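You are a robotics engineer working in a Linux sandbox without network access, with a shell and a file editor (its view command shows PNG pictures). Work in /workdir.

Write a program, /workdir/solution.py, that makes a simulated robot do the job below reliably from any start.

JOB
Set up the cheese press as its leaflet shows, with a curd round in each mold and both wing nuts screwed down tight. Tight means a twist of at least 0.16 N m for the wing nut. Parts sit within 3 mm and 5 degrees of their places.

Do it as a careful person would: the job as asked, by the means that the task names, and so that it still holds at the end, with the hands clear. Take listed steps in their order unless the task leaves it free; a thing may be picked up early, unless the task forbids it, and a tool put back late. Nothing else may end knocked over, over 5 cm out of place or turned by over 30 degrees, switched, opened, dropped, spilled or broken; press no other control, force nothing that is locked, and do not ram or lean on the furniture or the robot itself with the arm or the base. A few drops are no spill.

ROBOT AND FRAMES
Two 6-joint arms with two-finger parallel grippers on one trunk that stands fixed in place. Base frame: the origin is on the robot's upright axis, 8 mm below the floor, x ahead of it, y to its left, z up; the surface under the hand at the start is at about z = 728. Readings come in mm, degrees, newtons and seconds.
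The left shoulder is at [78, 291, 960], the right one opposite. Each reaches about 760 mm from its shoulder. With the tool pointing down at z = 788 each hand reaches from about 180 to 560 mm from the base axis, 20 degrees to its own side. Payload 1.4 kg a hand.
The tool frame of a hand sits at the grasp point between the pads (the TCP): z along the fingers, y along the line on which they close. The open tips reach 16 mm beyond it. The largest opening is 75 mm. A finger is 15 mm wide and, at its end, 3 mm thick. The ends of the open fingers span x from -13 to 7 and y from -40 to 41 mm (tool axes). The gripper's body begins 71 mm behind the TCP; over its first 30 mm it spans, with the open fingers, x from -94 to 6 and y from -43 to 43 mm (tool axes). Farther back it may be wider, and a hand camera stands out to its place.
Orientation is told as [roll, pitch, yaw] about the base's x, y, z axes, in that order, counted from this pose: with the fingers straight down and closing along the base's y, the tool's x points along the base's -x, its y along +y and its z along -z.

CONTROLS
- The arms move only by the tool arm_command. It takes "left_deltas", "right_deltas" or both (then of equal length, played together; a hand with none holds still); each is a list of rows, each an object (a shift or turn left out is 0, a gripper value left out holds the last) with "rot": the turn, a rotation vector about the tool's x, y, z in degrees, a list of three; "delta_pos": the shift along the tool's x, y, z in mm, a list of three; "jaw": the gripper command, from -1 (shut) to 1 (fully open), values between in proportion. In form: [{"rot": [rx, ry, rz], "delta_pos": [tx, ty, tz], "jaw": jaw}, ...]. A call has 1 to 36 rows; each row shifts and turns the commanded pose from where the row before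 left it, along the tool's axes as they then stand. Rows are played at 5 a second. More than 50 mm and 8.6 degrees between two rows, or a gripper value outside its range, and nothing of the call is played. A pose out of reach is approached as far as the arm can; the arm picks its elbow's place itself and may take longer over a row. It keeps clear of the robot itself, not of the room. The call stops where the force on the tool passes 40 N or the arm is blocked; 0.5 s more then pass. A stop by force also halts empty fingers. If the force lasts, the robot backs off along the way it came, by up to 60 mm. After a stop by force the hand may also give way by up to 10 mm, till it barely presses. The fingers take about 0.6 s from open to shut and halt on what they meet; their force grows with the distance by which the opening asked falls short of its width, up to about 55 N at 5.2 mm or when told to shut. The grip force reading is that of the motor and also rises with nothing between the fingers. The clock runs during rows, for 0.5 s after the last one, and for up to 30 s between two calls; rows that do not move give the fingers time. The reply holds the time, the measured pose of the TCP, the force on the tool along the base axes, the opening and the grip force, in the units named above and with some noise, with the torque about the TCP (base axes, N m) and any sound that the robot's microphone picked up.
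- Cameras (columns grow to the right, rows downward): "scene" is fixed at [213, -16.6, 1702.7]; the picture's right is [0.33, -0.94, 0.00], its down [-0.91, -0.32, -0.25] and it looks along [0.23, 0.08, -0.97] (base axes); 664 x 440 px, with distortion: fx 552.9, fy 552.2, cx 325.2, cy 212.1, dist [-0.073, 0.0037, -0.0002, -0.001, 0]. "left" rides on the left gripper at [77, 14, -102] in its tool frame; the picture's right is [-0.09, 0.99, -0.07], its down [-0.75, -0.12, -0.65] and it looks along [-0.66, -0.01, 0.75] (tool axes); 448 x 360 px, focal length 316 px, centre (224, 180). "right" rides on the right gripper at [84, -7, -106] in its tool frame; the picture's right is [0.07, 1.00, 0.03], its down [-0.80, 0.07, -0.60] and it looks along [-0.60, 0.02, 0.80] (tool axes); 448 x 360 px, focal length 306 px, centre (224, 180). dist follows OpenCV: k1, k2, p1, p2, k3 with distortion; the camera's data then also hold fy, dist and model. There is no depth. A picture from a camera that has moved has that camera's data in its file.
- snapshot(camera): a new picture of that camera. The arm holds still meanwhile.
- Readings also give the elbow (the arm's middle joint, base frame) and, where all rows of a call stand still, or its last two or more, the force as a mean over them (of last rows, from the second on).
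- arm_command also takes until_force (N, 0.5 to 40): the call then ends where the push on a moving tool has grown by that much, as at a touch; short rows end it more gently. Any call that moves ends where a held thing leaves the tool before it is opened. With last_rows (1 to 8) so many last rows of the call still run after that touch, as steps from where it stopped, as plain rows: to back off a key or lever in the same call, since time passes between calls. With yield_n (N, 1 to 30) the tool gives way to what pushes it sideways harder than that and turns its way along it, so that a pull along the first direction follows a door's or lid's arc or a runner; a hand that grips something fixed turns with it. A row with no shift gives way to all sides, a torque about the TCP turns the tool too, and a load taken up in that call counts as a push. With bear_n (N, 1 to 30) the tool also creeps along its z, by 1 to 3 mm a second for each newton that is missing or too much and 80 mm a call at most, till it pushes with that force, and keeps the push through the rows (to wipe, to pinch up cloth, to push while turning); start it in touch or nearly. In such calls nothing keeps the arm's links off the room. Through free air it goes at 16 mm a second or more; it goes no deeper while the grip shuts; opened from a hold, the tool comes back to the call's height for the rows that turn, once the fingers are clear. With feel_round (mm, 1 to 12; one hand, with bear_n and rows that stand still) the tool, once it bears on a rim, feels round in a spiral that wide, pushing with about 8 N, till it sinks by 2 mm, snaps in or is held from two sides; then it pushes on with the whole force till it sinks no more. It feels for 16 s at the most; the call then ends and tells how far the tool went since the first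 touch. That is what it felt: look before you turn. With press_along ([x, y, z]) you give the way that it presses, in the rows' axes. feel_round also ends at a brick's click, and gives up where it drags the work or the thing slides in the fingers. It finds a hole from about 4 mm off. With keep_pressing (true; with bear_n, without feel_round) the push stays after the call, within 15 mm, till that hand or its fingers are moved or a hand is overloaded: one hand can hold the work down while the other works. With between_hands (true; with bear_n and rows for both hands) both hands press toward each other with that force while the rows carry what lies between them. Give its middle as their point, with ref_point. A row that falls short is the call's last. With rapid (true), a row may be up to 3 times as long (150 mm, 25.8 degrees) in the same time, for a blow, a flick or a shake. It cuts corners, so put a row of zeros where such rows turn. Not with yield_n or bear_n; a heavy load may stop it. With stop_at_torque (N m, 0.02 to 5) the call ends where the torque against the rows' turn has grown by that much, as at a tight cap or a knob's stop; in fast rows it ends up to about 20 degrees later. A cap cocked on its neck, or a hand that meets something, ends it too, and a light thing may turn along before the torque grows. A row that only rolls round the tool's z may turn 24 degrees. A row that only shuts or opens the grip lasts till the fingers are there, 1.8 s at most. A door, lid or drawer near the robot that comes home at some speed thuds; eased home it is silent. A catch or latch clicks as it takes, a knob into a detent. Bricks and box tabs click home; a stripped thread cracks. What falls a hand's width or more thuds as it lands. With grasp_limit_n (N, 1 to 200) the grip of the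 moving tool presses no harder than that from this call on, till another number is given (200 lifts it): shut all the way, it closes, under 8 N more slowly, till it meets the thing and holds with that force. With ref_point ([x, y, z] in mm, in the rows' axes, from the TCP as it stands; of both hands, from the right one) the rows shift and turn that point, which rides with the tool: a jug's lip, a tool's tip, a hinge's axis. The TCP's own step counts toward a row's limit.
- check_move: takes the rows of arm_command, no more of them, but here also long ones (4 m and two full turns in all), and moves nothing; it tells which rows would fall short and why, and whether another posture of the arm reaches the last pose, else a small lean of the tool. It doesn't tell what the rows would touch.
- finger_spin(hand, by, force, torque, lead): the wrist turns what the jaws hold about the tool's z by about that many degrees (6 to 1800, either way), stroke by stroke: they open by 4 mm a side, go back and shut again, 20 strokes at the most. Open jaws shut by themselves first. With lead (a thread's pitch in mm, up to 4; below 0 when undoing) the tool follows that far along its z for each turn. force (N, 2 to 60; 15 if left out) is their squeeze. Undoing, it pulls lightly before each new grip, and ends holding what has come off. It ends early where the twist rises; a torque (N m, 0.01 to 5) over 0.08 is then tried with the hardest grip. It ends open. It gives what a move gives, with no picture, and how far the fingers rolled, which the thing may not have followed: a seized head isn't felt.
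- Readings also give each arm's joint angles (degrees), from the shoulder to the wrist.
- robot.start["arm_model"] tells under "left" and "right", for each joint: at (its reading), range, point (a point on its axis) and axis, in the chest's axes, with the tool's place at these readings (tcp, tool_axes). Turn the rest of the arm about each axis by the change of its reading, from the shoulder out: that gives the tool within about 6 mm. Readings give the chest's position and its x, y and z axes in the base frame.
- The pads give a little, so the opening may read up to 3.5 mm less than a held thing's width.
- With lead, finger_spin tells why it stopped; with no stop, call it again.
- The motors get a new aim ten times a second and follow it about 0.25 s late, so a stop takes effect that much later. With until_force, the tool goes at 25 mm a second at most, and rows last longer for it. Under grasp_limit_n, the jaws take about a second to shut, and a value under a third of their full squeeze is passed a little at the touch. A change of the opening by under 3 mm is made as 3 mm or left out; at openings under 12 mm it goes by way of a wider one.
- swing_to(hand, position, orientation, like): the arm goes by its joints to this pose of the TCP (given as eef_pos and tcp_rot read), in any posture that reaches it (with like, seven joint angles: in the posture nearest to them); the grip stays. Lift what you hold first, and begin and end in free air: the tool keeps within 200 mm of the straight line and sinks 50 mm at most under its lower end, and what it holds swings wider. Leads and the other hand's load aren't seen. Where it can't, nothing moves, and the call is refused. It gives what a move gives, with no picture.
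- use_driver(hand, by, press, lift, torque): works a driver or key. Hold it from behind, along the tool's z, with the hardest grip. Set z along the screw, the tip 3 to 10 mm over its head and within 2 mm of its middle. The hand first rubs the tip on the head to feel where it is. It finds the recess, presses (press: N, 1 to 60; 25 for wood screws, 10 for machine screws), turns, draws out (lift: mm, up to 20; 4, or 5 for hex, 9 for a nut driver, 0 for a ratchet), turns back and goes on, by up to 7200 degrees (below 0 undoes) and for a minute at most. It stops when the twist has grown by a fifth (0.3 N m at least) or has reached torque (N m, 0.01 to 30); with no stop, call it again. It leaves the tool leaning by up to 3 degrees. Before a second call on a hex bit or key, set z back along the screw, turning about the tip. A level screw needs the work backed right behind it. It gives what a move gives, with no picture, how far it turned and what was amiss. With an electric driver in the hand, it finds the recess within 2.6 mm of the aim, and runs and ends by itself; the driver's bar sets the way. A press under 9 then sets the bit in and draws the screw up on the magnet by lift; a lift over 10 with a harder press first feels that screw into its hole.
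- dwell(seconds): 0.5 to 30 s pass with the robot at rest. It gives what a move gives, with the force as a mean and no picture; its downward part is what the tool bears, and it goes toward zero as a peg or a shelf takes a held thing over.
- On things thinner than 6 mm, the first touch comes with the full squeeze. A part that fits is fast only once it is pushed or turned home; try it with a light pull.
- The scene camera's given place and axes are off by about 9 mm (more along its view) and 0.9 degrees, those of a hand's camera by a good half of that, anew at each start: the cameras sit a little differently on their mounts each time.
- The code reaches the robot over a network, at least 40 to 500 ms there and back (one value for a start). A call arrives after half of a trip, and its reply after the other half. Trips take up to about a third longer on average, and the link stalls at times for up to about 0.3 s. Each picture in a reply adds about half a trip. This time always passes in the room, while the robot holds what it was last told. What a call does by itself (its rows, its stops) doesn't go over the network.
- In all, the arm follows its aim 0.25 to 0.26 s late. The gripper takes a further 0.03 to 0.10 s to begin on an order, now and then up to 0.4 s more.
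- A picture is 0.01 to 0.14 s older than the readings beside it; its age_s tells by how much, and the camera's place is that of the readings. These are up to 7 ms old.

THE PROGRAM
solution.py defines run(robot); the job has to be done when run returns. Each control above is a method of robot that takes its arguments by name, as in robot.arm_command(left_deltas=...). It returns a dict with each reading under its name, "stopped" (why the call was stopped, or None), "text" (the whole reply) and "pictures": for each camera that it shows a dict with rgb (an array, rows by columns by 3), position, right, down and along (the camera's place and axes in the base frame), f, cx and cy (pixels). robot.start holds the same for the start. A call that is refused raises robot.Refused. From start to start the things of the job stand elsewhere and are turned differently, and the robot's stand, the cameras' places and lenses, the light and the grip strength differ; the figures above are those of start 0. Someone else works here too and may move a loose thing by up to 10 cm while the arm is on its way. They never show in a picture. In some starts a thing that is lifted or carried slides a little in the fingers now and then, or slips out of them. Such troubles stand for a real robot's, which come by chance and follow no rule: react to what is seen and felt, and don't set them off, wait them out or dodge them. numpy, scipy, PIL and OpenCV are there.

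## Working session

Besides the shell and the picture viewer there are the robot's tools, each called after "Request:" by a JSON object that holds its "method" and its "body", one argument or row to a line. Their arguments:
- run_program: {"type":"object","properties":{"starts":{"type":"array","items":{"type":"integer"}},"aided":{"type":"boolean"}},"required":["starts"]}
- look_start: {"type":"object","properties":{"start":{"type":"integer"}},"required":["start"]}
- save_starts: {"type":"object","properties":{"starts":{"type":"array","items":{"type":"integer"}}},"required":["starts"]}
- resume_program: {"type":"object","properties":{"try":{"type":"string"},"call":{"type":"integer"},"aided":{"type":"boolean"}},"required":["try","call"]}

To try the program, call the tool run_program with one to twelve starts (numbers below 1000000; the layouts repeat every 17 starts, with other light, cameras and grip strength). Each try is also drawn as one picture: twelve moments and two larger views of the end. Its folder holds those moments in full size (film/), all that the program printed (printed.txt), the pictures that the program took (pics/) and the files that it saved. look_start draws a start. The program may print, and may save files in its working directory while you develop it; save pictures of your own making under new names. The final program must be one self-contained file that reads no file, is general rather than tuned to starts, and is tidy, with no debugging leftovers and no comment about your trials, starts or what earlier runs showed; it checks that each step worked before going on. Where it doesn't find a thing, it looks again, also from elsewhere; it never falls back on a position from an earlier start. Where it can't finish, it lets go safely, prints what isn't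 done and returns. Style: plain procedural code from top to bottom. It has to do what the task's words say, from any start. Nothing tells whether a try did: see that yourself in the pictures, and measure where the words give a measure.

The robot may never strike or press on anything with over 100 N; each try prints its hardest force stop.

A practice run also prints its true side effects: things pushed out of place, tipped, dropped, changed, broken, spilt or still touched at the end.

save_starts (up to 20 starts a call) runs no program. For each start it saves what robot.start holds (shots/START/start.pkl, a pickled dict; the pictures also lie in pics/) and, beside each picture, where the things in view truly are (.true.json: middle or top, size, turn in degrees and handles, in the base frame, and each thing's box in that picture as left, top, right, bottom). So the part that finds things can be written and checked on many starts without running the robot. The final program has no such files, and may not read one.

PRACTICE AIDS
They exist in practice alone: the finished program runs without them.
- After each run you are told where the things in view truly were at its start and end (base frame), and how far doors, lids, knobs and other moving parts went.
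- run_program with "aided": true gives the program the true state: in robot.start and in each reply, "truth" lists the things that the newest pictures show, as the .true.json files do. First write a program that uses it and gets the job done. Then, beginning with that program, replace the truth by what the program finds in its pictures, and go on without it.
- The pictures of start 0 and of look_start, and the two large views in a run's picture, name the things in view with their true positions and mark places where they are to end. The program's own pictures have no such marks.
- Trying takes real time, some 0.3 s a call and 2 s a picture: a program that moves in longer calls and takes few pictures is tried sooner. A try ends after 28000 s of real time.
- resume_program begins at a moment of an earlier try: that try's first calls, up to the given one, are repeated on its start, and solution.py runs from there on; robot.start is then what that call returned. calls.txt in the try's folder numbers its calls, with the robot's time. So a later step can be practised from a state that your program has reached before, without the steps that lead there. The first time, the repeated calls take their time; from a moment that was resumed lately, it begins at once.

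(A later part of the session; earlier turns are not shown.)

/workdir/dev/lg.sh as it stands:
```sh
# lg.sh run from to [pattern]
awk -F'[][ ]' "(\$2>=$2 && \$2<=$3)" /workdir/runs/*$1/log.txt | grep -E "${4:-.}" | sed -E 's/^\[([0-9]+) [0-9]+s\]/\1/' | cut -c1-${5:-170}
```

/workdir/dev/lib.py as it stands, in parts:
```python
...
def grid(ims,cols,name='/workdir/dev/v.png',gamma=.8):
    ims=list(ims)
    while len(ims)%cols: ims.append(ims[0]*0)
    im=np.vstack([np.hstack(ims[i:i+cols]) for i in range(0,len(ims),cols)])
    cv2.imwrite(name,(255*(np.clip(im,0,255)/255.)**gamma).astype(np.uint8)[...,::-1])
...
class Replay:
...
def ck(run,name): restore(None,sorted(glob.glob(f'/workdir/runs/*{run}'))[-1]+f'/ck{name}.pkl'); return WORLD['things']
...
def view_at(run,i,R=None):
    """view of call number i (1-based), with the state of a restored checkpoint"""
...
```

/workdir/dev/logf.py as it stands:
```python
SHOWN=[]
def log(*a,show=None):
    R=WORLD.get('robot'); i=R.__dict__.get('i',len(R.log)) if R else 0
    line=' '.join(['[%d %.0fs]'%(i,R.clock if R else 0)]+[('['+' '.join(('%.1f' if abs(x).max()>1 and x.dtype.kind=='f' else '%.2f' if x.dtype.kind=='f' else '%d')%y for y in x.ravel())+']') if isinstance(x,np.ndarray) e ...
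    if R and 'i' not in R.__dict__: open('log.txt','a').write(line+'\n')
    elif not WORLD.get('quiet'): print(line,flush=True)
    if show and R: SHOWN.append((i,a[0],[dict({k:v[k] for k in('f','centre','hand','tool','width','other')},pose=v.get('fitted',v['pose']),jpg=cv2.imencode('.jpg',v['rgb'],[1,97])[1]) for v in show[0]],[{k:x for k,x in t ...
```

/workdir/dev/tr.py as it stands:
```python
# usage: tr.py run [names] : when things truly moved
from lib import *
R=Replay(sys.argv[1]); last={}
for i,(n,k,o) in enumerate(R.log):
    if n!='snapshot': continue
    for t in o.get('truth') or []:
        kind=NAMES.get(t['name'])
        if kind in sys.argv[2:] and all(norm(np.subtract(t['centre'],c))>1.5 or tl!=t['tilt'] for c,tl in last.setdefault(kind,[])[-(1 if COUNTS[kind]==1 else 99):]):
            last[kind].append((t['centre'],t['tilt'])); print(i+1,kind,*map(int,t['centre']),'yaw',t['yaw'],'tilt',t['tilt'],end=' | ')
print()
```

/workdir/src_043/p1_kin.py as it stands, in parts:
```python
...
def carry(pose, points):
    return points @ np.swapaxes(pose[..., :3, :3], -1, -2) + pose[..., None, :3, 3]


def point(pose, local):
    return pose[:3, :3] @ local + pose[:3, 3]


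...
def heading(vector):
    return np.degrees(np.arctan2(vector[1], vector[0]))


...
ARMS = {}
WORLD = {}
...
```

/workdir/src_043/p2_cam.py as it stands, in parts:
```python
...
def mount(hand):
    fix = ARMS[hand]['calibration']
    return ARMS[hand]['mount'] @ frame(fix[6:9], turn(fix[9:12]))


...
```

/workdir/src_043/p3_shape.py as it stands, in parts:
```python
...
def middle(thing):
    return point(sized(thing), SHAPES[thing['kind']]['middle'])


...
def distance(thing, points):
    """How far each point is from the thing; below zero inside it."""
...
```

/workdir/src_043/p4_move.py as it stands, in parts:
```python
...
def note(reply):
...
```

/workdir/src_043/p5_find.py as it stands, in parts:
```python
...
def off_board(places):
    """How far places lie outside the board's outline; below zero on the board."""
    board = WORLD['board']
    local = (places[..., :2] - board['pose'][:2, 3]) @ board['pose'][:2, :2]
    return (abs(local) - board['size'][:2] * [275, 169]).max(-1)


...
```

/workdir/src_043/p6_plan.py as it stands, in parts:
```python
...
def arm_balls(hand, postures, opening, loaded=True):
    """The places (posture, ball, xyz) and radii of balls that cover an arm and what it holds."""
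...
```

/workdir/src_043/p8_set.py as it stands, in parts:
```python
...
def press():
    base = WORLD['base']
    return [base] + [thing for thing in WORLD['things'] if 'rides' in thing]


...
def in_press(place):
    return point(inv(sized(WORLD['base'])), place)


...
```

Request:
{"method": "run_program", "body": {
  "starts": [184,185,187,191,194,196],
  "aided": true
}}

```text
start 184: the program ran to its end; ended at 2214 s after 1136 calls; force stops 0; side effects: none; picture: runs/043_start184/film.png
truly, at the start (base frame, mm): press base middle [663.0, 49.0, 822.0], turned -21.0 degrees; drip pan middle [488.0, 44.0, 747.0], turned 87.0 degrees; pressure bar middle [410.0, 62.0, 745.0], turned 90.0 degrees; curd round middle [478.0, -108.0, 755.0], turned -79.0 degrees; cheese mold middle [684.0, 267.0, 766.0], turned 93.0 degrees; wooden follower middle [532.0, 270.0, 757.0], turned -32.0 degrees; blue spring middle [359.0, 287.0, 738.0], turned 138.0 degrees; thick washer middle [355.0, 217.0, 730.0], turned 121.0 degrees; curd round middle [670.0, -250.0, 751.0], turned 176.0 degrees; cheese mold middle [612.0, -138.0, 766.0], turned -83.0 degrees; wooden follower middle [544.0, -215.0, 757.0], turned 108.0 degrees; blue spring middle [403.0, -113.0, 749.0], turned 127.0 degrees; thick washer middle [393.0, -162.0, 741.0], turned 109.0 degrees; wing nut middle [449.0, 304.0, 745.0], turned -97.0 degrees; wing nut middle [410.0, -193.0, 747.0], turned -11.0 degrees; napkin middle [412.0, -329.0, 744.0], its own corners [[499.0, -262.0, 745.0], [339.0, -258.0, 730.0], [369.0, -401.0, 733.0], [493.0, -390.0, 758.0]], 22% lying open
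truly, at the end (base frame, mm): press base middle [401.0, 29.0, 824.0], turned -107.0 degrees; drip pan middle [402.0, 29.0, 775.0], turned 73.0 degrees; pressure bar middle [401.0, 29.0, 859.0], turned 73.0 degrees; cheese mold middle [411.0, 63.0, 797.0], turned 139.0 degrees; wooden follower middle [411.0, 62.0, 829.0], turned -63.0 degrees; blue spring middle [425.0, 110.0, 880.0], turned -144.0 degrees; thick washer middle [425.0, 111.0, 897.0], turned 77.0 degrees; cheese mold middle [393.0, -3.0, 797.0], turned 5.0 degrees; wooden follower middle [393.0, -4.0, 829.0], turned 162.0 degrees; blue spring middle [377.0, -52.0, 880.0], turned 126.0 degrees; thick washer middle [377.0, -53.0, 897.0], turned 129.0 degrees; wing nut middle [376.0, -53.0, 912.0], turned 36.0 degrees; wing nut middle [425.0, 111.0, 912.0], turned -36.0 degrees; pepper shaker middle [313.0, -451.0, 756.0], turned 167.0 degrees; napkin middle [412.0, -329.0, 744.0], its own corners [[499.0, -262.0, 745.0], [339.0, -258.0, 730.0], [369.0, -401.0, 733.0], [493.0, -390.0, 758.0]], 22% lying open; bread basket middle [414.0, -329.0, 742.0], turned -94.0 degrees
truly, parts that move: door lever turns from 0 (shut) to 40 (open) degrees: -0 at the start, -0 to -0 on the way, -0 at the end
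Mishap at step 4: the curd slid in the fingers.
The press is set up and both wing nuts are tight.
real 3626 s, robot 3233 s

start 185: the program ran to its end; ended at 2293 s after 1233 calls; force stops 0; side effects: none; picture: runs/043_start185/film.png
truly, at the start (base frame, mm): press base middle [519.0, -16.0, 821.0], turned -104.0 degrees; drip pan middle [402.0, 10.0, 748.0], turned 71.0 degrees; pressure bar middle [323.0, 16.0, 746.0], turned 84.0 degrees; curd round middle [445.0, 236.0, 755.0], turned -30.0 degrees; cheese mold middle [618.0, 205.0, 765.0], turned -120.0 degrees; wooden follower middle [533.0, 209.0, 757.0], turned -135.0 degrees; blue spring middle [408.0, 133.0, 749.0], turned -105.0 degrees; thick washer middle [269.0, 100.0, 729.0], turned -15.0 degrees; curd round middle [373.0, -133.0, 755.0], turned 37.0 degrees; cheese mold middle [638.0, -69.0, 759.0], turned 2.0 degrees; wooden follower middle [528.0, -248.0, 757.0], turned -29.0 degrees; blue spring middle [306.0, -145.0, 749.0], turned -92.0 degrees; thick washer middle [332.0, -177.0, 742.0], turned 44.0 degrees; wing nut middle [318.0, 210.0, 745.0], turned -121.0 degrees; wing nut middle [295.0, -204.0, 745.0], turned 30.0 degrees; folded red t-shirt middle [422.0, 410.0, 756.0], turned -95.0 degrees
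truly, at the end (base frame, mm): press base middle [333.0, 23.0, 821.0], turned -99.0 degrees; drip pan middle [332.0, 23.0, 774.0], turned 81.0 degrees; pressure bar middle [332.0, 22.0, 854.0], turned 81.0 degrees; cheese mold middle [337.0, 55.0, 795.0], turned 172.0 degrees; wooden follower middle [336.0, 54.0, 826.0], turned -158.0 degrees; blue spring middle [345.0, 104.0, 875.0], turned 139.0 degrees; thick washer middle [347.0, 104.0, 891.0], turned 96.0 degrees; cheese mold middle [327.0, -10.0, 795.0], turned 62.0 degrees; wooden follower middle [326.0, -10.0, 826.0], turned 7.0 degrees; blue spring middle [319.0, -58.0, 875.0], turned -40.0 degrees; thick washer middle [320.0, -58.0, 891.0], turned -173.0 degrees; wing nut middle [320.0, -58.0, 906.0], turned 60.0 degrees; wing nut middle [346.0, 104.0, 906.0], turned -28.0 degrees; napkin middle [317.0, -369.0, 744.0], its own corners [[413.0, -298.0, 752.0], [242.0, -296.0, 729.0], [253.0, -420.0, 729.0], [401.0, -413.0, 743.0]], 25% lying open; pepper shaker middle [212.0, -523.0, 755.0], turned -162.0 degrees; bread basket middle [319.0, -369.0, 742.0], turned -96.0 degrees
   [63 133s] arm_command right joints allow a turn about the tool's z of: [140.0, -90.0] | stopped in row 1 (right hand): the held thing left the tool; the commanded pose is now the measured one
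Mishap at step 1: the pan slipped out of the fingers.
Mishap at step 2: the curd slid in the fingers.
   [428 772s] arm_command right joints allow a turn about the tool's z of: [120.0, -110.0] | stopped in row 5 (right hand): the held thing left the tool; the commanded pose is now the measured one
Mishap at step 8: the mold slipped out of the fingers.
The press is set up and both wing nuts are tight.
real 3719 s, robot 3191 s

start 187: the program ran to its end; ended at 2212 s after 1224 calls; force stops 0; side effects: none; picture: runs/043_start187/film.png
truly, at the start (base frame, mm): press base middle [468.0, -3.0, 829.0], turned -97.0 degrees; drip pan middle [350.0, 17.0, 752.0], turned 83.0 degrees; pressure bar middle [234.0, -2.0, 750.0], turned -97.0 degrees; curd round middle [386.0, 215.0, 760.0], turned 84.0 degrees; cheese mold middle [575.0, 203.0, 764.0], turned -162.0 degrees; wooden follower middle [567.0, 111.0, 756.0], turned -108.0 degrees; blue spring middle [455.0, 128.0, 754.0], turned 167.0 degrees; thick washer middle [311.0, 205.0, 746.0], turned -27.0 degrees; curd round middle [452.0, -211.0, 760.0], turned -65.0 degrees; cheese mold middle [562.0, -147.0, 766.0], turned -108.0 degrees; wooden follower middle [346.0, -187.0, 762.0], turned -1.0 degrees; blue spring middle [264.0, -142.0, 754.0], turned -14.0 degrees; thick washer middle [285.0, -180.0, 746.0], turned -134.0 degrees; wing nut middle [245.0, 138.0, 750.0], turned -119.0 degrees; wing nut middle [289.0, -242.0, 752.0], turned 33.0 degrees; blue work board middle [376.0, 9.0, 735.0], turned -90.0 degrees
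truly, at the end (base frame, mm): press base middle [337.0, -1.0, 829.0], turned -93.0 degrees; drip pan middle [337.0, -1.0, 779.0], turned 88.0 degrees; pressure bar middle [337.0, -2.0, 863.0], turned -92.0 degrees; cheese mold middle [338.0, 32.0, 802.0], turned 158.0 degrees; blue spring middle [340.0, 85.0, 885.0], turned 156.0 degrees; thick washer middle [340.0, 84.0, 902.0], turned -54.0 degrees; cheese mold middle [335.0, -35.0, 802.0], turned -169.0 degrees; wooden follower middle [335.0, -35.0, 834.0], turned 25.0 degrees; blue spring middle [333.0, -87.0, 885.0], turned 89.0 degrees; thick washer middle [334.0, -88.0, 902.0], turned -104.0 degrees; wing nut middle [333.0, -87.0, 917.0], turned 12.0 degrees; wing nut middle [341.0, 85.0, 917.0], turned -155.0 degrees; napkin middle [280.0, -374.0, 748.0], its own corners [[359.0, -297.0, 773.0], [201.0, -307.0, 742.0], [210.0, -439.0, 733.0], [365.0, -410.0, 739.0]], 24% lying open; folded red t-shirt middle [312.0, 412.0, 760.0], turned -89.0 degrees; bread basket middle [283.0, -373.0, 745.0], turned -90.0 degrees; folded yellow t-shirt middle [310.0, 415.0, 738.0], turned -92.0 degrees
Mishap at step 15: the hands could not pass the nut.
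The press is set up and both wing nuts are tight.
real 3900 s, robot 3511 s

start 191: the program ran to its end; ended at 1977 s after 1161 calls; force stops 0; side effects: none; picture: runs/043_start191/film.png
truly, at the start (base frame, mm): press base middle [554.0, 124.0, 811.0], turned -95.0 degrees; drip pan middle [399.0, 113.0, 737.0], turned -35.0 degrees; pressure bar middle [295.0, 91.0, 735.0], turned 102.0 degrees; curd round middle [438.0, 349.0, 745.0], turned -106.0 degrees; cheese mold middle [597.0, 301.0, 755.0], turned 9.0 degrees; wooden follower middle [263.0, 240.0, 747.0], turned -21.0 degrees; blue spring middle [348.0, 65.0, 739.0], turned 175.0 degrees; thick washer middle [274.0, 304.0, 731.0], turned 143.0 degrees; curd round middle [413.0, -62.0, 745.0], turned 150.0 degrees; cheese mold middle [662.0, -83.0, 752.0], turned 38.0 degrees; wooden follower middle [652.0, 69.0, 742.0], turned 130.0 degrees; blue spring middle [336.0, -31.0, 739.0], turned 13.0 degrees; thick washer middle [350.0, -89.0, 731.0], turned 15.0 degrees; wing nut middle [555.0, 330.0, 735.0], turned 63.0 degrees; wing nut middle [333.0, -143.0, 737.0], turned 47.0 degrees; blue work board middle [453.0, 100.0, 721.0], turned -86.0 degrees
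truly, at the end (base frame, mm): press base middle [354.0, 1.0, 811.0], turned -120.0 degrees; drip pan middle [354.0, 1.0, 763.0], turned -120.0 degrees; pressure bar middle [353.0, 0.0, 844.0], turned 60.0 degrees; cheese mold middle [370.0, 30.0, 785.0], turned -50.0 degrees; wooden follower middle [370.0, 30.0, 816.0], turned -65.0 degrees; blue spring middle [395.0, 71.0, 864.0], turned 173.0 degrees; thick washer middle [394.0, 72.0, 880.0], turned 127.0 degrees; cheese mold middle [338.0, -28.0, 785.0], turned 108.0 degrees; wooden follower middle [338.0, -30.0, 816.0], turned 86.0 degrees; blue spring middle [311.0, -71.0, 864.0], turned -6.0 degrees; thick washer middle [312.0, -71.0, 880.0], turned -118.0 degrees; wing nut middle [313.0, -70.0, 895.0], turned 180.0 degrees; wing nut middle [395.0, 72.0, 895.0], turned -87.0 degrees; pepper shaker middle [320.0, -430.0, 746.0], turned 147.0 degrees; folded red t-shirt middle [355.0, 493.0, 747.0], turned -84.0 degrees; salt shaker middle [400.0, -435.0, 746.0], turned -172.0 degrees
Mishap at step 17: the press is not where it was.
The press is set up and both wing nuts are tight.
real 3307 s, robot 2970 s

start 194: the program ran to its end; ended at 3368 s after 1571 calls; force stops 0; side effects: none; picture: runs/043_start194/film.png
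truly, at the start (base frame, mm): press base middle [603.0, -11.0, 829.0], turned -80.0 degrees; drip pan middle [438.0, 14.0, 752.0], turned -87.0 degrees; pressure bar middle [363.0, -8.0, 750.0], turned 92.0 degrees; curd round middle [722.0, 63.0, 752.0], turned -82.0 degrees; cheese mold middle [523.0, 133.0, 770.0], turned 24.0 degrees; wooden follower middle [533.0, 246.0, 762.0], turned -1.0 degrees; blue spring middle [449.0, 129.0, 754.0], turned -60.0 degrees; thick washer middle [467.0, 238.0, 745.0], turned -139.0 degrees; curd round middle [556.0, -232.0, 760.0], turned -165.0 degrees; cheese mold middle [659.0, -230.0, 770.0], turned -165.0 degrees; wooden follower middle [417.0, -187.0, 762.0], turned -54.0 degrees; blue spring middle [368.0, -178.0, 754.0], turned -41.0 degrees; thick washer middle [374.0, -222.0, 745.0], turned 87.0 degrees; wing nut middle [375.0, 211.0, 749.0], turned 124.0 degrees; wing nut middle [396.0, -274.0, 751.0], turned 137.0 degrees; folded red t-shirt middle [416.0, 396.0, 760.0], turned -87.0 degrees
truly, at the end (base frame, mm): press base middle [318.0, 158.0, 828.0], turned -96.0 degrees; drip pan middle [321.0, 159.0, 778.0], turned -96.0 degrees; pressure bar middle [315.0, 157.0, 862.0], turned 84.0 degrees; cheese mold middle [315.0, 125.0, 800.0], turned 151.0 degrees; wooden follower middle [312.0, 125.0, 833.0], turned -31.0 degrees; blue spring middle [304.0, 72.0, 883.0], turned 126.0 degrees; wing nut middle [389.0, -209.0, 751.0], turned 105.0 degrees; folded red t-shirt middle [416.0, 396.0, 760.0], turned -87.0 degrees; pepper shaker middle [334.0, -530.0, 756.0], turned 135.0 degrees; napkin middle [418.0, -390.0, 747.0], its own corners [[507.0, -315.0, 739.0], [333.0, -326.0, 733.0], [381.0, -455.0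, 738.0], [511.0, -429.0, 755.0]], 25% lying open; bread basket middle [421.0, -389.0, 745.0], turned -88.0 degrees; salt shaker middle [416.0, -540.0, 756.0], turned 145.0 degrees; jam pot lid middle [361.0, -612.0, 743.0], turned 141.0 degrees; mini syrup bottle middle [473.0, -540.0, 764.0], turned -166.0 degrees
truly, parts that move: door lever turns from 0 (shut) to 40 (open) degrees: -0 at the start, -0 to -0 on the way, -0 at the end
Mishap at step 16: the press is not where it was.
Mishap at step 16: the press is not where it was.
Mishap at step 17: the press is not where it was.
Mishap at step 17: the press is not where it was.
Mishap at step 18: the press is not where it was.
Mishap at step 18: the press is not where it was.
Mishap at step 19: the press is not where it was.
Mishap at step 19: the press is not where it was.
Mishap at step 20: the press is not where it was.
Mishap at step 20: the press is not where it was.
Mishap at step 21: the press is not where it was.
Mishap at step 21: the press is not where it was.
Mishap at step 22: the press is not where it was.
Mishap at step 22: the press is not where it was.
Mishap at step 23: the press is not where it was.
Mishap at step 23: the press is not where it was.
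Mishap at step 24: the press is not where it was.
Mishap at step 24: the press is not where it was.
Mishap at step 25: the press is not where it was.
Mishap at step 25: the press is not where it was.
Not done: the right nut
real 4469 s, robot 4011 s

start 196: the program ran to its end; ended at 3416 s after 1811 calls; force stops 1, the hardest at 49 N; side effects: none; picture: runs/043_start196/film.png
truly, at the start (base frame, mm): press base middle [648.0, -155.0, 812.0], turned 9.0 degrees; drip pan middle [453.0, -111.0, 735.0], turned 86.0 degrees; pressure bar middle [361.0, -85.0, 733.0], turned 74.0 degrees; curd round middle [560.0, -325.0, 743.0], turned -79.0 degrees; cheese mold middle [614.0, 108.0, 754.0], turned -143.0 degrees; wooden follower middle [321.0, 148.0, 740.0], turned -86.0 degrees; blue spring middle [503.0, 101.0, 737.0], turned -110.0 degrees; thick washer middle [402.0, 79.0, 729.0], turned 26.0 degrees; curd round middle [405.0, 146.0, 743.0], turned 33.0 degrees; cheese mold middle [649.0, -337.0, 754.0], turned 101.0 degrees; wooden follower middle [420.0, -236.0, 745.0], turned -38.0 degrees; blue spring middle [338.0, -256.0, 737.0], turned 98.0 degrees; thick washer middle [375.0, -295.0, 729.0], turned 71.0 degrees; wing nut middle [675.0, 16.0, 733.0], turned -76.0 degrees; wing nut middle [371.0, -327.0, 733.0], turned 3.0 degrees; folded red t-shirt middle [458.0, 297.0, 744.0], turned -92.0 degrees
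truly, at the end (base frame, mm): press base middle [411.0, -159.0, 813.0], turned 119.0 degrees; drip pan middle [412.0, -160.0, 763.0], turned 119.0 degrees; pressure bar middle [412.0, -159.0, 848.0], turned 119.0 degrees; cheese mold middle [396.0, -130.0, 786.0], turned -103.0 degrees; wooden follower middle [397.0, -130.0, 818.0], turned -164.0 degrees; blue spring middle [370.0, -83.0, 870.0], turned -159.0 degrees; thick washer middle [368.0, -83.0, 887.0], turned -139.0 degrees; cheese mold middle [429.0, -191.0, 786.0], turned 71.0 degrees; wooden follower middle [430.0, -192.0, 818.0], turned -17.0 degrees; blue spring middle [455.0, -234.0, 869.0], turned 54.0 degrees; thick washer middle [454.0, -235.0, 886.0], turned 72.0 degrees; wing nut middle [453.0, -235.0, 909.0], turned -78.0 degrees; wing nut middle [368.0, -83.0, 902.0], turned 92.0 degrees; napkin middle [384.0, -485.0, 731.0], its own corners [[470.0, -423.0, 747.0], [304.0, -417.0, 717.0], [316.0, -548.0, 717.0], [468.0, -557.0, 717.0]], 26% lying open; bread basket middle [384.0, -485.0, 730.0], turned -94.0 degrees; folded red t-shirt middle [458.0, 297.0, 744.0], turned -92.0 degrees
truly, parts that move: door lever turns from 0 (shut) to 40 (open) degrees: -0 at the start, -0 to -0 on the way, -0 at the end
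Mishap at step 9: the bar slid in the fingers.
Mishap at step 9: there is no way to put the bar down.
Mishap at step 17: the press is not where it was.
   [1195 2145s] arm_command right joints allow a turn about the tool's z of: [120.0, -120.0] | stops so far: 1, the hardest at 49 N | stopped in row 19 (right hand): the force on the tool passed its limit at 49 N (the readings are from after the stop); the commanded pose is now the measured one
Mishap at step 17: the right arm was stopped: stopped in row 19 (right hand): the force on the tool passed its limit at 49 N (the readings are from after the stop); the commanded pose is now the measured one.
Mishap at step 17: the nut slipped out of the fingers.
Mishap at step 17: the press is not where it was.
Mishap at step 18: the press is not where it was.
Mishap at step 18: the press is not where it was.
Mishap at step 19: the press is not where it was.
Mishap at step 19: the press is not where it was.
Mishap at step 20: the press is not where it was.
Mishap at step 20: the press is not where it was.
Mishap at step 21: the press is not where it was.
Mishap at step 21: the press is not where it was.
Mishap at step 22: the press is not where it was.
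Mishap at step 22: the press is not where it was.
Mishap at step 23: the press is not where it was.
Mishap at step 23: the press is not where it was.
Mishap at step 24: the press is not where it was.
Mishap at step 24: the press is not where it was.
Mishap at step 25: the press is not where it was.
Mishap at step 25: the press is not where it was.
Not done: the right nut
real 4810 s, robot 4347 s
```

```bash
cd /workdir/dev; for s in 194 196 191 184; do echo == $s; python tr.py 043_start$s base | tail -c 900; grep -n "STEP 1[5-8]\|MISHAP" ../runs/043_start$s/log.txt | head -7; done
```

```text
== 194
4 base 603 -11 829 yaw -80.0 tilt 0 | 109 base 590 -19 864 yaw -80.0 tilt 2 | 112 base 365 11 857 yaw -94.0 tilt 1 | 122 base 357 11 829 yaw -90.0 tilt 0 | 694 base 360 12 829 yaw -91.0 tilt 0 | 729 base 362 13 829 yaw -92.0 tilt 0 | 751 base 364 13 829 yaw -93.0 tilt 0 | 775 base 366 14 829 yaw -94.0 tilt 0 | 869 base 347 52 848 yaw -81.0 tilt 11 | 871 base 337 87 829 yaw -77.0 tilt 0 | 1232 base 334 87 829 yaw -75.0 tilt 0 | 1302 base 319 158 828 yaw -96.0 tilt 4 | 1362 base 319 155 828 yaw -96.0 tilt 4 | 1432 base 318 158 828 yaw -96.0 tilt 4 | 
409:[658 1266s] STEP 15 ('nut', 84.4)
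517:[860 1738s] STEP 16 ('nut', -84.4)
543:[907 1837s] MISHAP the press is not where it was
550:[980 2002s] MISHAP the press is not where it was
552:[980 2002s] STEP 17 ('nut', -84.4)
553:[982 2008s] MISHAP the press is not where it was
555:[1041 2146s] MISHAP the press is not where it was
== 196
4 base 648 -155 812 yaw 9.0 tilt 1 | 130 base 641 -133 831 yaw 12.0 tilt 5 | 134 base 363 -14 849 yaw 108.0 tilt 8 | 144 base 355 -17 813 yaw 110.0 tilt 0 | 934 base 355 -18 814 yaw 111.0 tilt 1 | 939 base 355 -17 813 yaw 111.0 tilt 0 | 1187 base 359 -20 815 yaw 115.0 tilt 3 | 1203 base 411 -159 813 yaw 119.0 tilt 0 | 
320:[541 909s] MISHAP the bar slid in the fingers
322:[547 921s] MISHAP there is no way to put the bar down
516:[873 1474s] STEP 15 ('nut', 84.4)
555:[940 1610s] STEP 16 ('nut', 84.4)
649:[1113 1977s] STEP 17 ('nut', -84.4)
689:[1188 2129s] MISHAP the press is not where it was
692:[1195 2145s] MISHAP the right arm was stopped: stopped in row 19 (right hand): the force on the tool passed its limit at 49 N (the readings are from after the stop); the commanded pose is now the measured one
== 191
4 base 554 124 811 yaw -95.0 tilt 0 | 185 base 551 127 854 yaw -95.0 tilt 1 | 189 base 329 25 844 yaw -99.0 tilt 1 | 198 base 329 24 811 yaw -99.0 tilt 0 | 702 base 329 25 812 yaw -99.0 tilt 1 | 707 base 330 26 811 yaw -99.0 tilt 0 | 917 base 331 24 812 yaw -100.0 tilt 1 | 922 base 330 23 811 yaw -100.0 tilt 0 | 946 base 333 21 811 yaw -101.0 tilt 0 | 957 base 335 20 811 yaw -103.0 tilt 0 | 968 base 337 19 811 yaw -104.0 tilt 0 | 980 base 346 11 811 yaw -112.0 tilt 0 | 991 base 350 6 811 yaw -115.0 tilt 0 | 1086 base 352 4 811 yaw -117.0 tilt 0 | 1125 base 353 2 811 yaw -118.0 tilt 0 | 
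433:[708 1109s] STEP 15 ('nut', 84.4)
514:[856 1402s] STEP 16 ('nut', -84.4)
550:[923 1513s] STEP 17 ('nut', -84.4)
579:[991 1668s] MISHAP the press is not where it was
583:[1053 1786s] STEP 18 ('nut', -84.4)
== 184
4 base 663 49 822 yaw -21.0 tilt 1 | 109 base 655 29 852 yaw -21.0 tilt 3 | 113 base 408 25 856 yaw -99.0 tilt 1 | 127 base 399 31 824 yaw -106.0 tilt 0 | 877 base 401 32 824 yaw -107.0 tilt 0 | 970 base 402 32 827 yaw -106.0 tilt 2 | 975 base 401 29 824 yaw -106.0 tilt 0 | 
104:[218 427s] MISHAP the curd slid in the fingers
396:[692 1261s] STEP 15 ('nut', 84.4)
426:[744 1370s] STEP 16 ('nut', 84.4)
508:[895 1703s] STEP 17 ('nut', -84.4)
552:[976 1867s] STEP 18 ('nut', -84.4)
```

```bash
cd /workdir/dev; echo 194; bash lg.sh 043_start194 852 985 | cut -c1-190; echo 196; bash lg.sh 043_start196 1170 1275 | cut -c1-200
```

```text
194
852 twist 186 161.44 0.08 [-4.6 2.5 -0.3] [-0.39 -0.35 -0.32] 39.80 [0.71 -0.66]
853 twist 171 161.39 0.07 [-5.8 2.8 0.0] [-0.04 -0.31 -0.27] 39.80 [0.70 -0.66]
854 twist 156 161.33 0.22 [-5.1 1.4 0.3] [0.15 -0.32 -0.32] 39.80 [0.69 -0.66]
855 twist 151 161.32 0.30 [0.30 -0.60 0.70] [-0.06 -0.19 -0.47] 39.80 [0.69 -0.66]
856 twist 146 161.30 0.36 [3.0 -1.4 -2.0] [-0.07 -0.19 -0.31] 39.80 [0.69 -0.66]
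857 twist 141 161.28 0.36 [5.6 -4.9 0.2] [0.19 -0.06 -0.24] 39.80 [0.69 -0.66]
860 ck15=860
860 STEP 16 ('nut', -84.4)
860 direct -inf
860 take nut [376.7 213.6 742.7] tilt 88 left 49 -5.5 [0.20 -0.25 -0.95] 
862 still nut [0.9 0.3 1.4] [0.55] 61 1.000
864 still nut [0.5 -1.2 0.3] [0.55 0.60] 76 1.001
865 at [-1.0 -0.2 1.5]
866 closed nut 11.70 12.80
869 grip nut [-2.0 0.9 0.5] [1.2 0.1 3.7] [0.53] [34]
871 grip nut [0.24 -0.18 0.17] [0.1 -0.4 1.2] [0.60] [35]
873 still nut [1.3 -2.1 -0.4] [0.60 0.66] 48 0.995
875 still nut [-0.71 0.84 -0.20] [0.61 0.68 0.66] 46 0.992
876 at [-1.2 -0.1 -0.7]
877 closed nut 40.20 40.95
882 grip nut [-0.51 -0.17 0.17] [0.65 -0.43 0.19] [0.68 0.45] [76 38]
883 spots nut right -2 [396.0 -204.0] tipped 0
885 grip nut [0.33 -0.20 -0.12] [0.2 1.9 0.6] [0.60] [74]
888 down [-0.5 0.3 1.6] [-0.2 -0.2 2.5]
894 moved nut [-0.05 0.22 0.05] [-0.00 0.13 -0.53] [0.56 0.00] [88 0]
894 direct -4.1
894 take nut [396.0 -203.8 743.9] tilt 0 right 10 -4.1 [-0.00 -0.00 -1.00] 
896 still nut [-0.20 0.52 0.16] [0.54 0.00 0.46] 88 1.001
898 still nut [0.58 0.49 0.03] [0.54 0.00 0.45 0.54] 87 1.001
899 at [-0.8 -1.1 0.3]
900 closed nut 40.20 40.95
903 grip nut [0.15 0.24 0.28] [-0.45 -0.27 0.04] [0.55] [75]
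903 goal right -2.4 [364.9 -68.7 908.0]
907 MISHAP the press is not where it was
912 grip nut [-0.79 -0.38 -0.29] [0.5 -1.5 -0.9] [0.61] [76]
913 spots nut right -2 [396.0 -204.0] tipped 0
915 grip nut [-0.05 0.48 0.09] [-0.59 0.59 0.63] [0.54] [75]
918 down [-0.09 -0.78 0.13] [-1.6 -1.1 3.0]
924 moved nut [-0.88 -0.96 -0.02] [-0.07 0.23 -0.44] [0.55 0.00] [88 0]
970 review [-6.6 1.3 2.4] 0.12
980 MISHAP the press is not where it was
980 ck16=980
980 STEP 17 ('nut', -84.4)
982 MISHAP the press is not where it was
196
1170 at [1.0 -1.6 1.5]
1171 closed nut 40.10 40.84
1174 grip nut [-0.14 0.39 -0.27] [-0.81 -0.81 0.71] [0.60] [75]
1174 goal right -1.6 [372.6 -103.4 895.6]
1178 sight base [1.1 0.6 -0.6] [0.64 0.52] nut [0.49 -0.57 0.97] [0.45 0.82 0.69] [0.61 0.39] [74 69] 1.001
1178 bias [0.00 0.00 0.00] [0.00 0.00 0.00]
1179 lower [-0.9 -2.2 0.2] [0.29 -0.19 -0.14] lead [0.6 1.5 -0.2] [5.6 3.2 0.8]
1180 lower [0.1 -0.1 1.0] [0.29 -0.61 -0.08] lead [0.6 1.6 -0.2] [5.2 2.8 2.0]
1182 sight base [-0.00 0.49 0.45] [0.71 0.54] nut [0.01 -0.57 -0.12] [-0.42 0.24 0.14] [0.69 0.43] [72 69] 1.002
1182 settle [-0.7 0.3 -2.5]
1188 MISHAP the press is not where it was
1193 grip nut [-0.35 -0.05 0.27] [-0.3 -1.4 -0.4] [0.72] [74]
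1194 spots nut right -2 [432.0 -228.0] tipped 0
1195 MISHAP the right arm was stopped: stopped in row 19 (right hand): the force on the tool passed its limit at 49 N (the readings are from after the stop); the commande
1196 MISHAP the nut slipped out of the fingers
1249 review [-31.0 -10.5 -7.4] 0.20
1259 MISHAP the press is not where it was
1259 ck17=1259
1259 STEP 18 ('nut', -84.4)
1261 MISHAP the press is not where it was
```

```bash
cd /workdir/dev; cat > t70.py <<'E'
from lib import *
import warnings; warnings.simplefilter('ignore')
run='043_start194'; T=ck(run,'15'); R=Replay(run); ims=[]
print('base',middle(WORLD['base']),heading(WORLD['base']['pose'][:3,0]),'mount',mount('left')[:3,3])
for i in range(860,872):
    n,a,o=R.log[i-1]
    if n=='snapshot': v=view_at(run,i,R); ims.append(v['rgb']); print(i,'snap',v['hand'],[(t['centre'],t['tilt']) for t in o.get('truth') or [] if t['name']=='press base']); continue
    note(o); h='left'; arm=ARMS[h]; P,r=arm_balls(h,arm['posture'],arm['width'],False)
    d=np.array([distance(t,P)-r for t in press()]); k,j=np.unravel_index(d.argmin(),d.shape)
    print(i,list(a)[0],arm['tool'][:3,3],'x',arm['tool'][:3,0],'gap %.1f'%d.min(),press()[k]['kind'],point(inv(arm['tool']),P[j]),r[j],'inpress',in_press(P[j]),'F',arm['force'])
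grid(ims,2)
E
python t70.py
```

```text
base [369.88  17.75 823.79] 86.71032048474437 mount [  82.53    8.74 -100.68]
860 left_deltas [377.97 102.95 954.83] x [-0.76  0.65  0.  ] gap 16.2 nut [  4.98 -32.28  14.7 ] 1.4787500000000002 inpress [ 61.73  19.86 199.17] F [-6.5  3.5 -1.8]
861 left_deltas [363.45 216.2  796.13] x [-0.51  0.8  -0.32] gap 14.6 bar [-73.2 -40.5 -54. ] 13.2 inpress [128.06  20.79 130.46] F [ 1.3 -0.9  3.3]
862 snap left [([366.0, 15.0, 829.0], 0)]
863 left_deltas [375.98 213.82 772.9 ] x [-0.54  0.84  0.04] gap -11.5 bar [-83. -38. -74.] 17.0 inpress [101.8  -14.31 104.6 ] F [-3.2  3.4  1.5]
864 snap left [([366.0, 15.0, 829.0], 0)]
865 left_deltas [376.68 207.48 754.6 ] x [-0.53  0.85  0.05] gap -1.6 base [-83. -38. -74.] 17.0 inpress [ 95.35 -15.14  86.46] F [-2.7  1.9  0.2]
866 left_deltas [378.2  206.12 755.09] x [-0.53  0.85  0.05] gap -1.2 base [-83. -38. -74.] 17.0 inpress [ 94.18 -16.41  87.12] F [-3.9  2.1  1.3]
867 left_deltas [377.4  207.36 766.63] x [-0.53  0.85  0.06] gap -4.7 bar [-83. -38. -74.] 17.0 inpress [ 94.8  -15.85  97.55] F [ 0.6 -0.1 -7.9]
868 left_deltas [354.69 227.01 788.25] x [-0.52  0.82 -0.26] gap 17.6 bar [-83. -38. -74.] 17.0 inpress [132.24  22.87 140.71] F [ 2.3 -2.8 -7.5]
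869 snap left [([347.0, 52.0, 848.0], 11)]
870 left_deltas [270.44  -4.27 953.42] x [0.74 0.67 0.09] gap 96.7 washer [ 4.98  7.33 14.7 ] 1.4787500000000002 inpress [-33.99  81.02 209.09] F [2.  1.7 1.2]
871 snap left [([337.0, 87.0, 829.0], 0)]
```

View /workdir/dev/v.png

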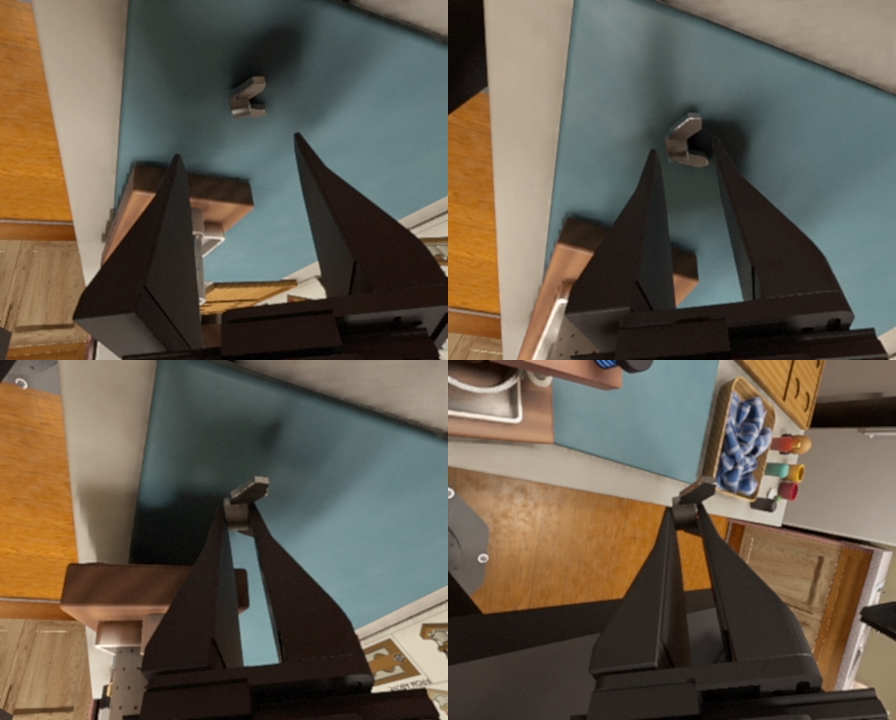

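```bash
cd /workdir/dev; cat > t71.py <<'E'
from lib import *
import warnings; warnings.simplefilter('ignore')
run,c,a0,a1,h=sys.argv[1:6]; T=ck(run,c); R=Replay(run); ims=[]
print('base',middle(WORLD['base']),heading(WORLD['base']['pose'][:3,0]),'corners off board',off_board(carry(WORLD['base']['pose'],np.array([[105,50,0],[105,-50,0],[-105,50,0],[-105,-50,0]]))))
for i in range(int(a0),int(a1)):
    n,a,o=R.log[i-1]
    if n=='snapshot': v=view_at(run,i,R); ims.append(v['rgb']); print(i,'snap',v['hand'],[(t['name'][:5],t['centre'],t['yaw'],t['tilt']) for t in o.get('truth') or [] if t['name'] in('press base','wing nut')]); continue
    note(o); arm=ARMS[h]
    if h in list(a)[0]: print(i,len(list(a.values())[0]),in_press(arm['tool'][:3,3]),'%.0f'%heading(arm['tool'][:3,0]),'F',arm['force'],'T',arm['torque'][2])
if ims: grid(ims[:4],2)
E
python t71.py 043_start196 16 1179 1194 right; bash lg.sh 043_start191 923 992 | cut -c1-130;  python t71.py 043_start191 16 1 1 right
```

```text
base [343.12 -23.04 810.78] 109.85118758514491 corners off board [  61.1   -30.37  -23.78 -115.25]
1179 7 [-85.09  -1.35 198.98] -70 F [5.6 3.2 0.8] T 0.07
1180 7 [-84.01   0.73 187.71] -70 F [5.2 2.8 2. ] T 0.03
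1181 snap right [('press', [355.0, -17.0, 813.0], 111.0, 0), ('wing ', [385.0, -99.0, 909.0], 20.0, 0), ('wing ', [324.0, 64.0, 902.0], 84.0, 0)]
1182 snap left [('press', [355.0, -17.0, 813.0], 111.0, 0), ('wing ', [385.0, -99.0, 909.0], 20.0, 0), ('wing ', [324.0, 64.0, 902.0], 84.0, 0)]
1183 16 [-86.51   1.45 185.92] -120 F [-5.6 -3.8 -0.7] T 0.06
1184 16 [-85.13   0.86 186.96] -170 F [5.1 2.8 3.3] T 0.05
1185 16 [-83.66   0.33 186.78] 140 F [4.  3.2 2. ] T 0.11
1186 5 [-84.92  -3.28 191.17] 139 F [-6.9 -2.4 -8.5] T 0.03
1187 snap right [('press', [359.0, -20.0, 815.0], 115.0, 3), ('wing ', [390.0, -98.0, 913.0], -129.0, 3), ('wing ', [318.0, 60.0, 901.0], 87.0, 3)]
1188 snap left [('press', [359.0, -20.0, 815.0], 115.0, 3), ('wing ', [390.0, -98.0, 913.0], -129.0, 3), ('wing ', [318.0, 60.0, 901.0], 88.0, 3)]
1193 snap right [('press', [359.0, -20.0, 815.0], 115.0, 3), ('wing ', [390.0, -98.0, 913.0], -129.0, 3), ('wing ', [317.0, 59.0, 901.0], 88.0, 3)]
923 SET nut -84.40 [1.1 0.8 0.2] 0.74 0.55 [0.66 0.47] [84 87]
923 ck16=923
923 STEP 17 ('nut', -84.4)
926 stroke 320 167 [-83.1 -0.3 169.1] 0.63 0.65 [338.5 14.7 804.9] 79.34
930 twist 140 168.26 0.10 [4.0 3.5 0.9] [0.47 0.87 -0.10] 37.70 [0.01 -0.04]
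935 stroke 320 319 [-83.6 -0.5 168.8] 0.63 0.70 [338.4 14.8 805.0] 79.30
938 twist 274 168.10 0.10 [-3.7 -3.5 0.0] [0.2 -1.2 -0.6] 37.70 [0.01 -0.12]
939 twist 229 167.94 0.08 [-2.6 -2.1 0.0] [0.6 -1.0 -0.8] 37.70 [-0.02 -0.19]
940 twist 184 167.78 0.13 [4.9 4.7 1.4] [0.22 -0.23 -0.84] 37.70 [-0.04 -0.20]
941 twist 140 167.63 0.08 [3.9 2.3 0.6] [0.71 0.40 -0.55] 37.70 [-0.06 -0.26]
946 stroke 320 322 [-83.4 -0.8 168.4] 0.66 0.65 [340.8 12.6 805.0] 77.41
949 twist 277 167.47 0.10 [-4.0 -3.5 -0.4] [-0.2 -0.8 -1.5] 37.70 [-0.08 -0.31]
950 twist 232 167.31 0.02 [-4.5 -2.9 1.1] [-0.0 -0.4 -1.3] 37.70 [-0.11 -0.32]
951 twist 187 167.15 0.10 [5.2 3.9 1.2] [-0.1 -0.0 -1.1] 37.70 [-0.12 -0.31]
952 twist 142 166.99 0.12 [3.0 2.8 0.8] [0.13 0.21 -0.99] 37.70 [-0.11 -0.33]
957 stroke 320 323 [-83.3 -0.7 167.5] 0.64 0.64 [342.7 11.1 805.6] 75.98
960 twist 278 166.83 0.04 [-4.7 -3.2 -0.2] [-0.2 -1.1 -0.8] 37.70 [-0.14 -0.40]
961 twist 233 166.67 0.09 [-5.2 -2.5 -0.1] [-0.26 -0.92 -0.87] 37.70 [-0.21 -0.42]
962 twist 188 166.52 0.09 [4.3 3.6 1.2] [-0.84 -0.66 -0.42] 37.70 [-0.25 -0.35]
963 twist 143 166.36 0.09 [3.0 2.8 0.4] [0.42 -0.61 -0.27] 37.70 [-0.30 -0.34]
968 stroke 320 324 [-83.2 -0.7 167.0] 0.63 0.66 [344.1 9.6 805.3] 74.62
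971 twist 279 166.20 0.10 [-2.8 -2.2 0.5] [-0.02 -0.41 -0.93] 37.70 [-0.32 -0.36]
972 twist 234 166.04 0.09 [-3.4 -0.9 -0.4] [-0.0 -0.3 -1.1] 37.70 [-0.34 -0.36]
973 twist 189 165.88 0.07 [3.6 4.0 -0.4] [-0.23 0.06 -0.91] 37.70 [-0.35 -0.33]
974 twist 144 165.72 0.09 [3.5 1.8 0.1] [2.6 2.3 -0.5] 37.70 [-0.39 -0.56]
975 twist 140 165.71 0.07 [3.4 2.3 0.5] [2.6 1.8 -0.4] 37.70 [-0.39 -0.58]
980 stroke 320 322 [-83.2 -1.2 165.3] 0.64 0.21 [346.3 4.2 807.0] 72.79
983 twist 277 165.55 0.09 [-4.0 -3.0 -0.2] [-0.75 -0.93 -0.60] 37.70 [-0.46 -0.64]
984 twist 232 165.39 0.13 [-4.7 -2.0 0.8] [-0.3 -1.1 -0.6] 37.70 [-0.54 -0.67]
985 twist 187 165.23 0.10 [4.5 4.9 1.6] [-0.30 -0.87 -0.05] 37.70 [-0.61 -0.63]
986 twist 142 165.07 0.11 [4.3 4.3 0.8] [1.3 -0.1 0.1] 37.70 [-0.69 -0.68]
991 MISHAP the press is not where it was
base [338.54  13.44 805.79] 79.66710513509527 corners off board [ -29.   -126.16   20.73  -76.42]
```

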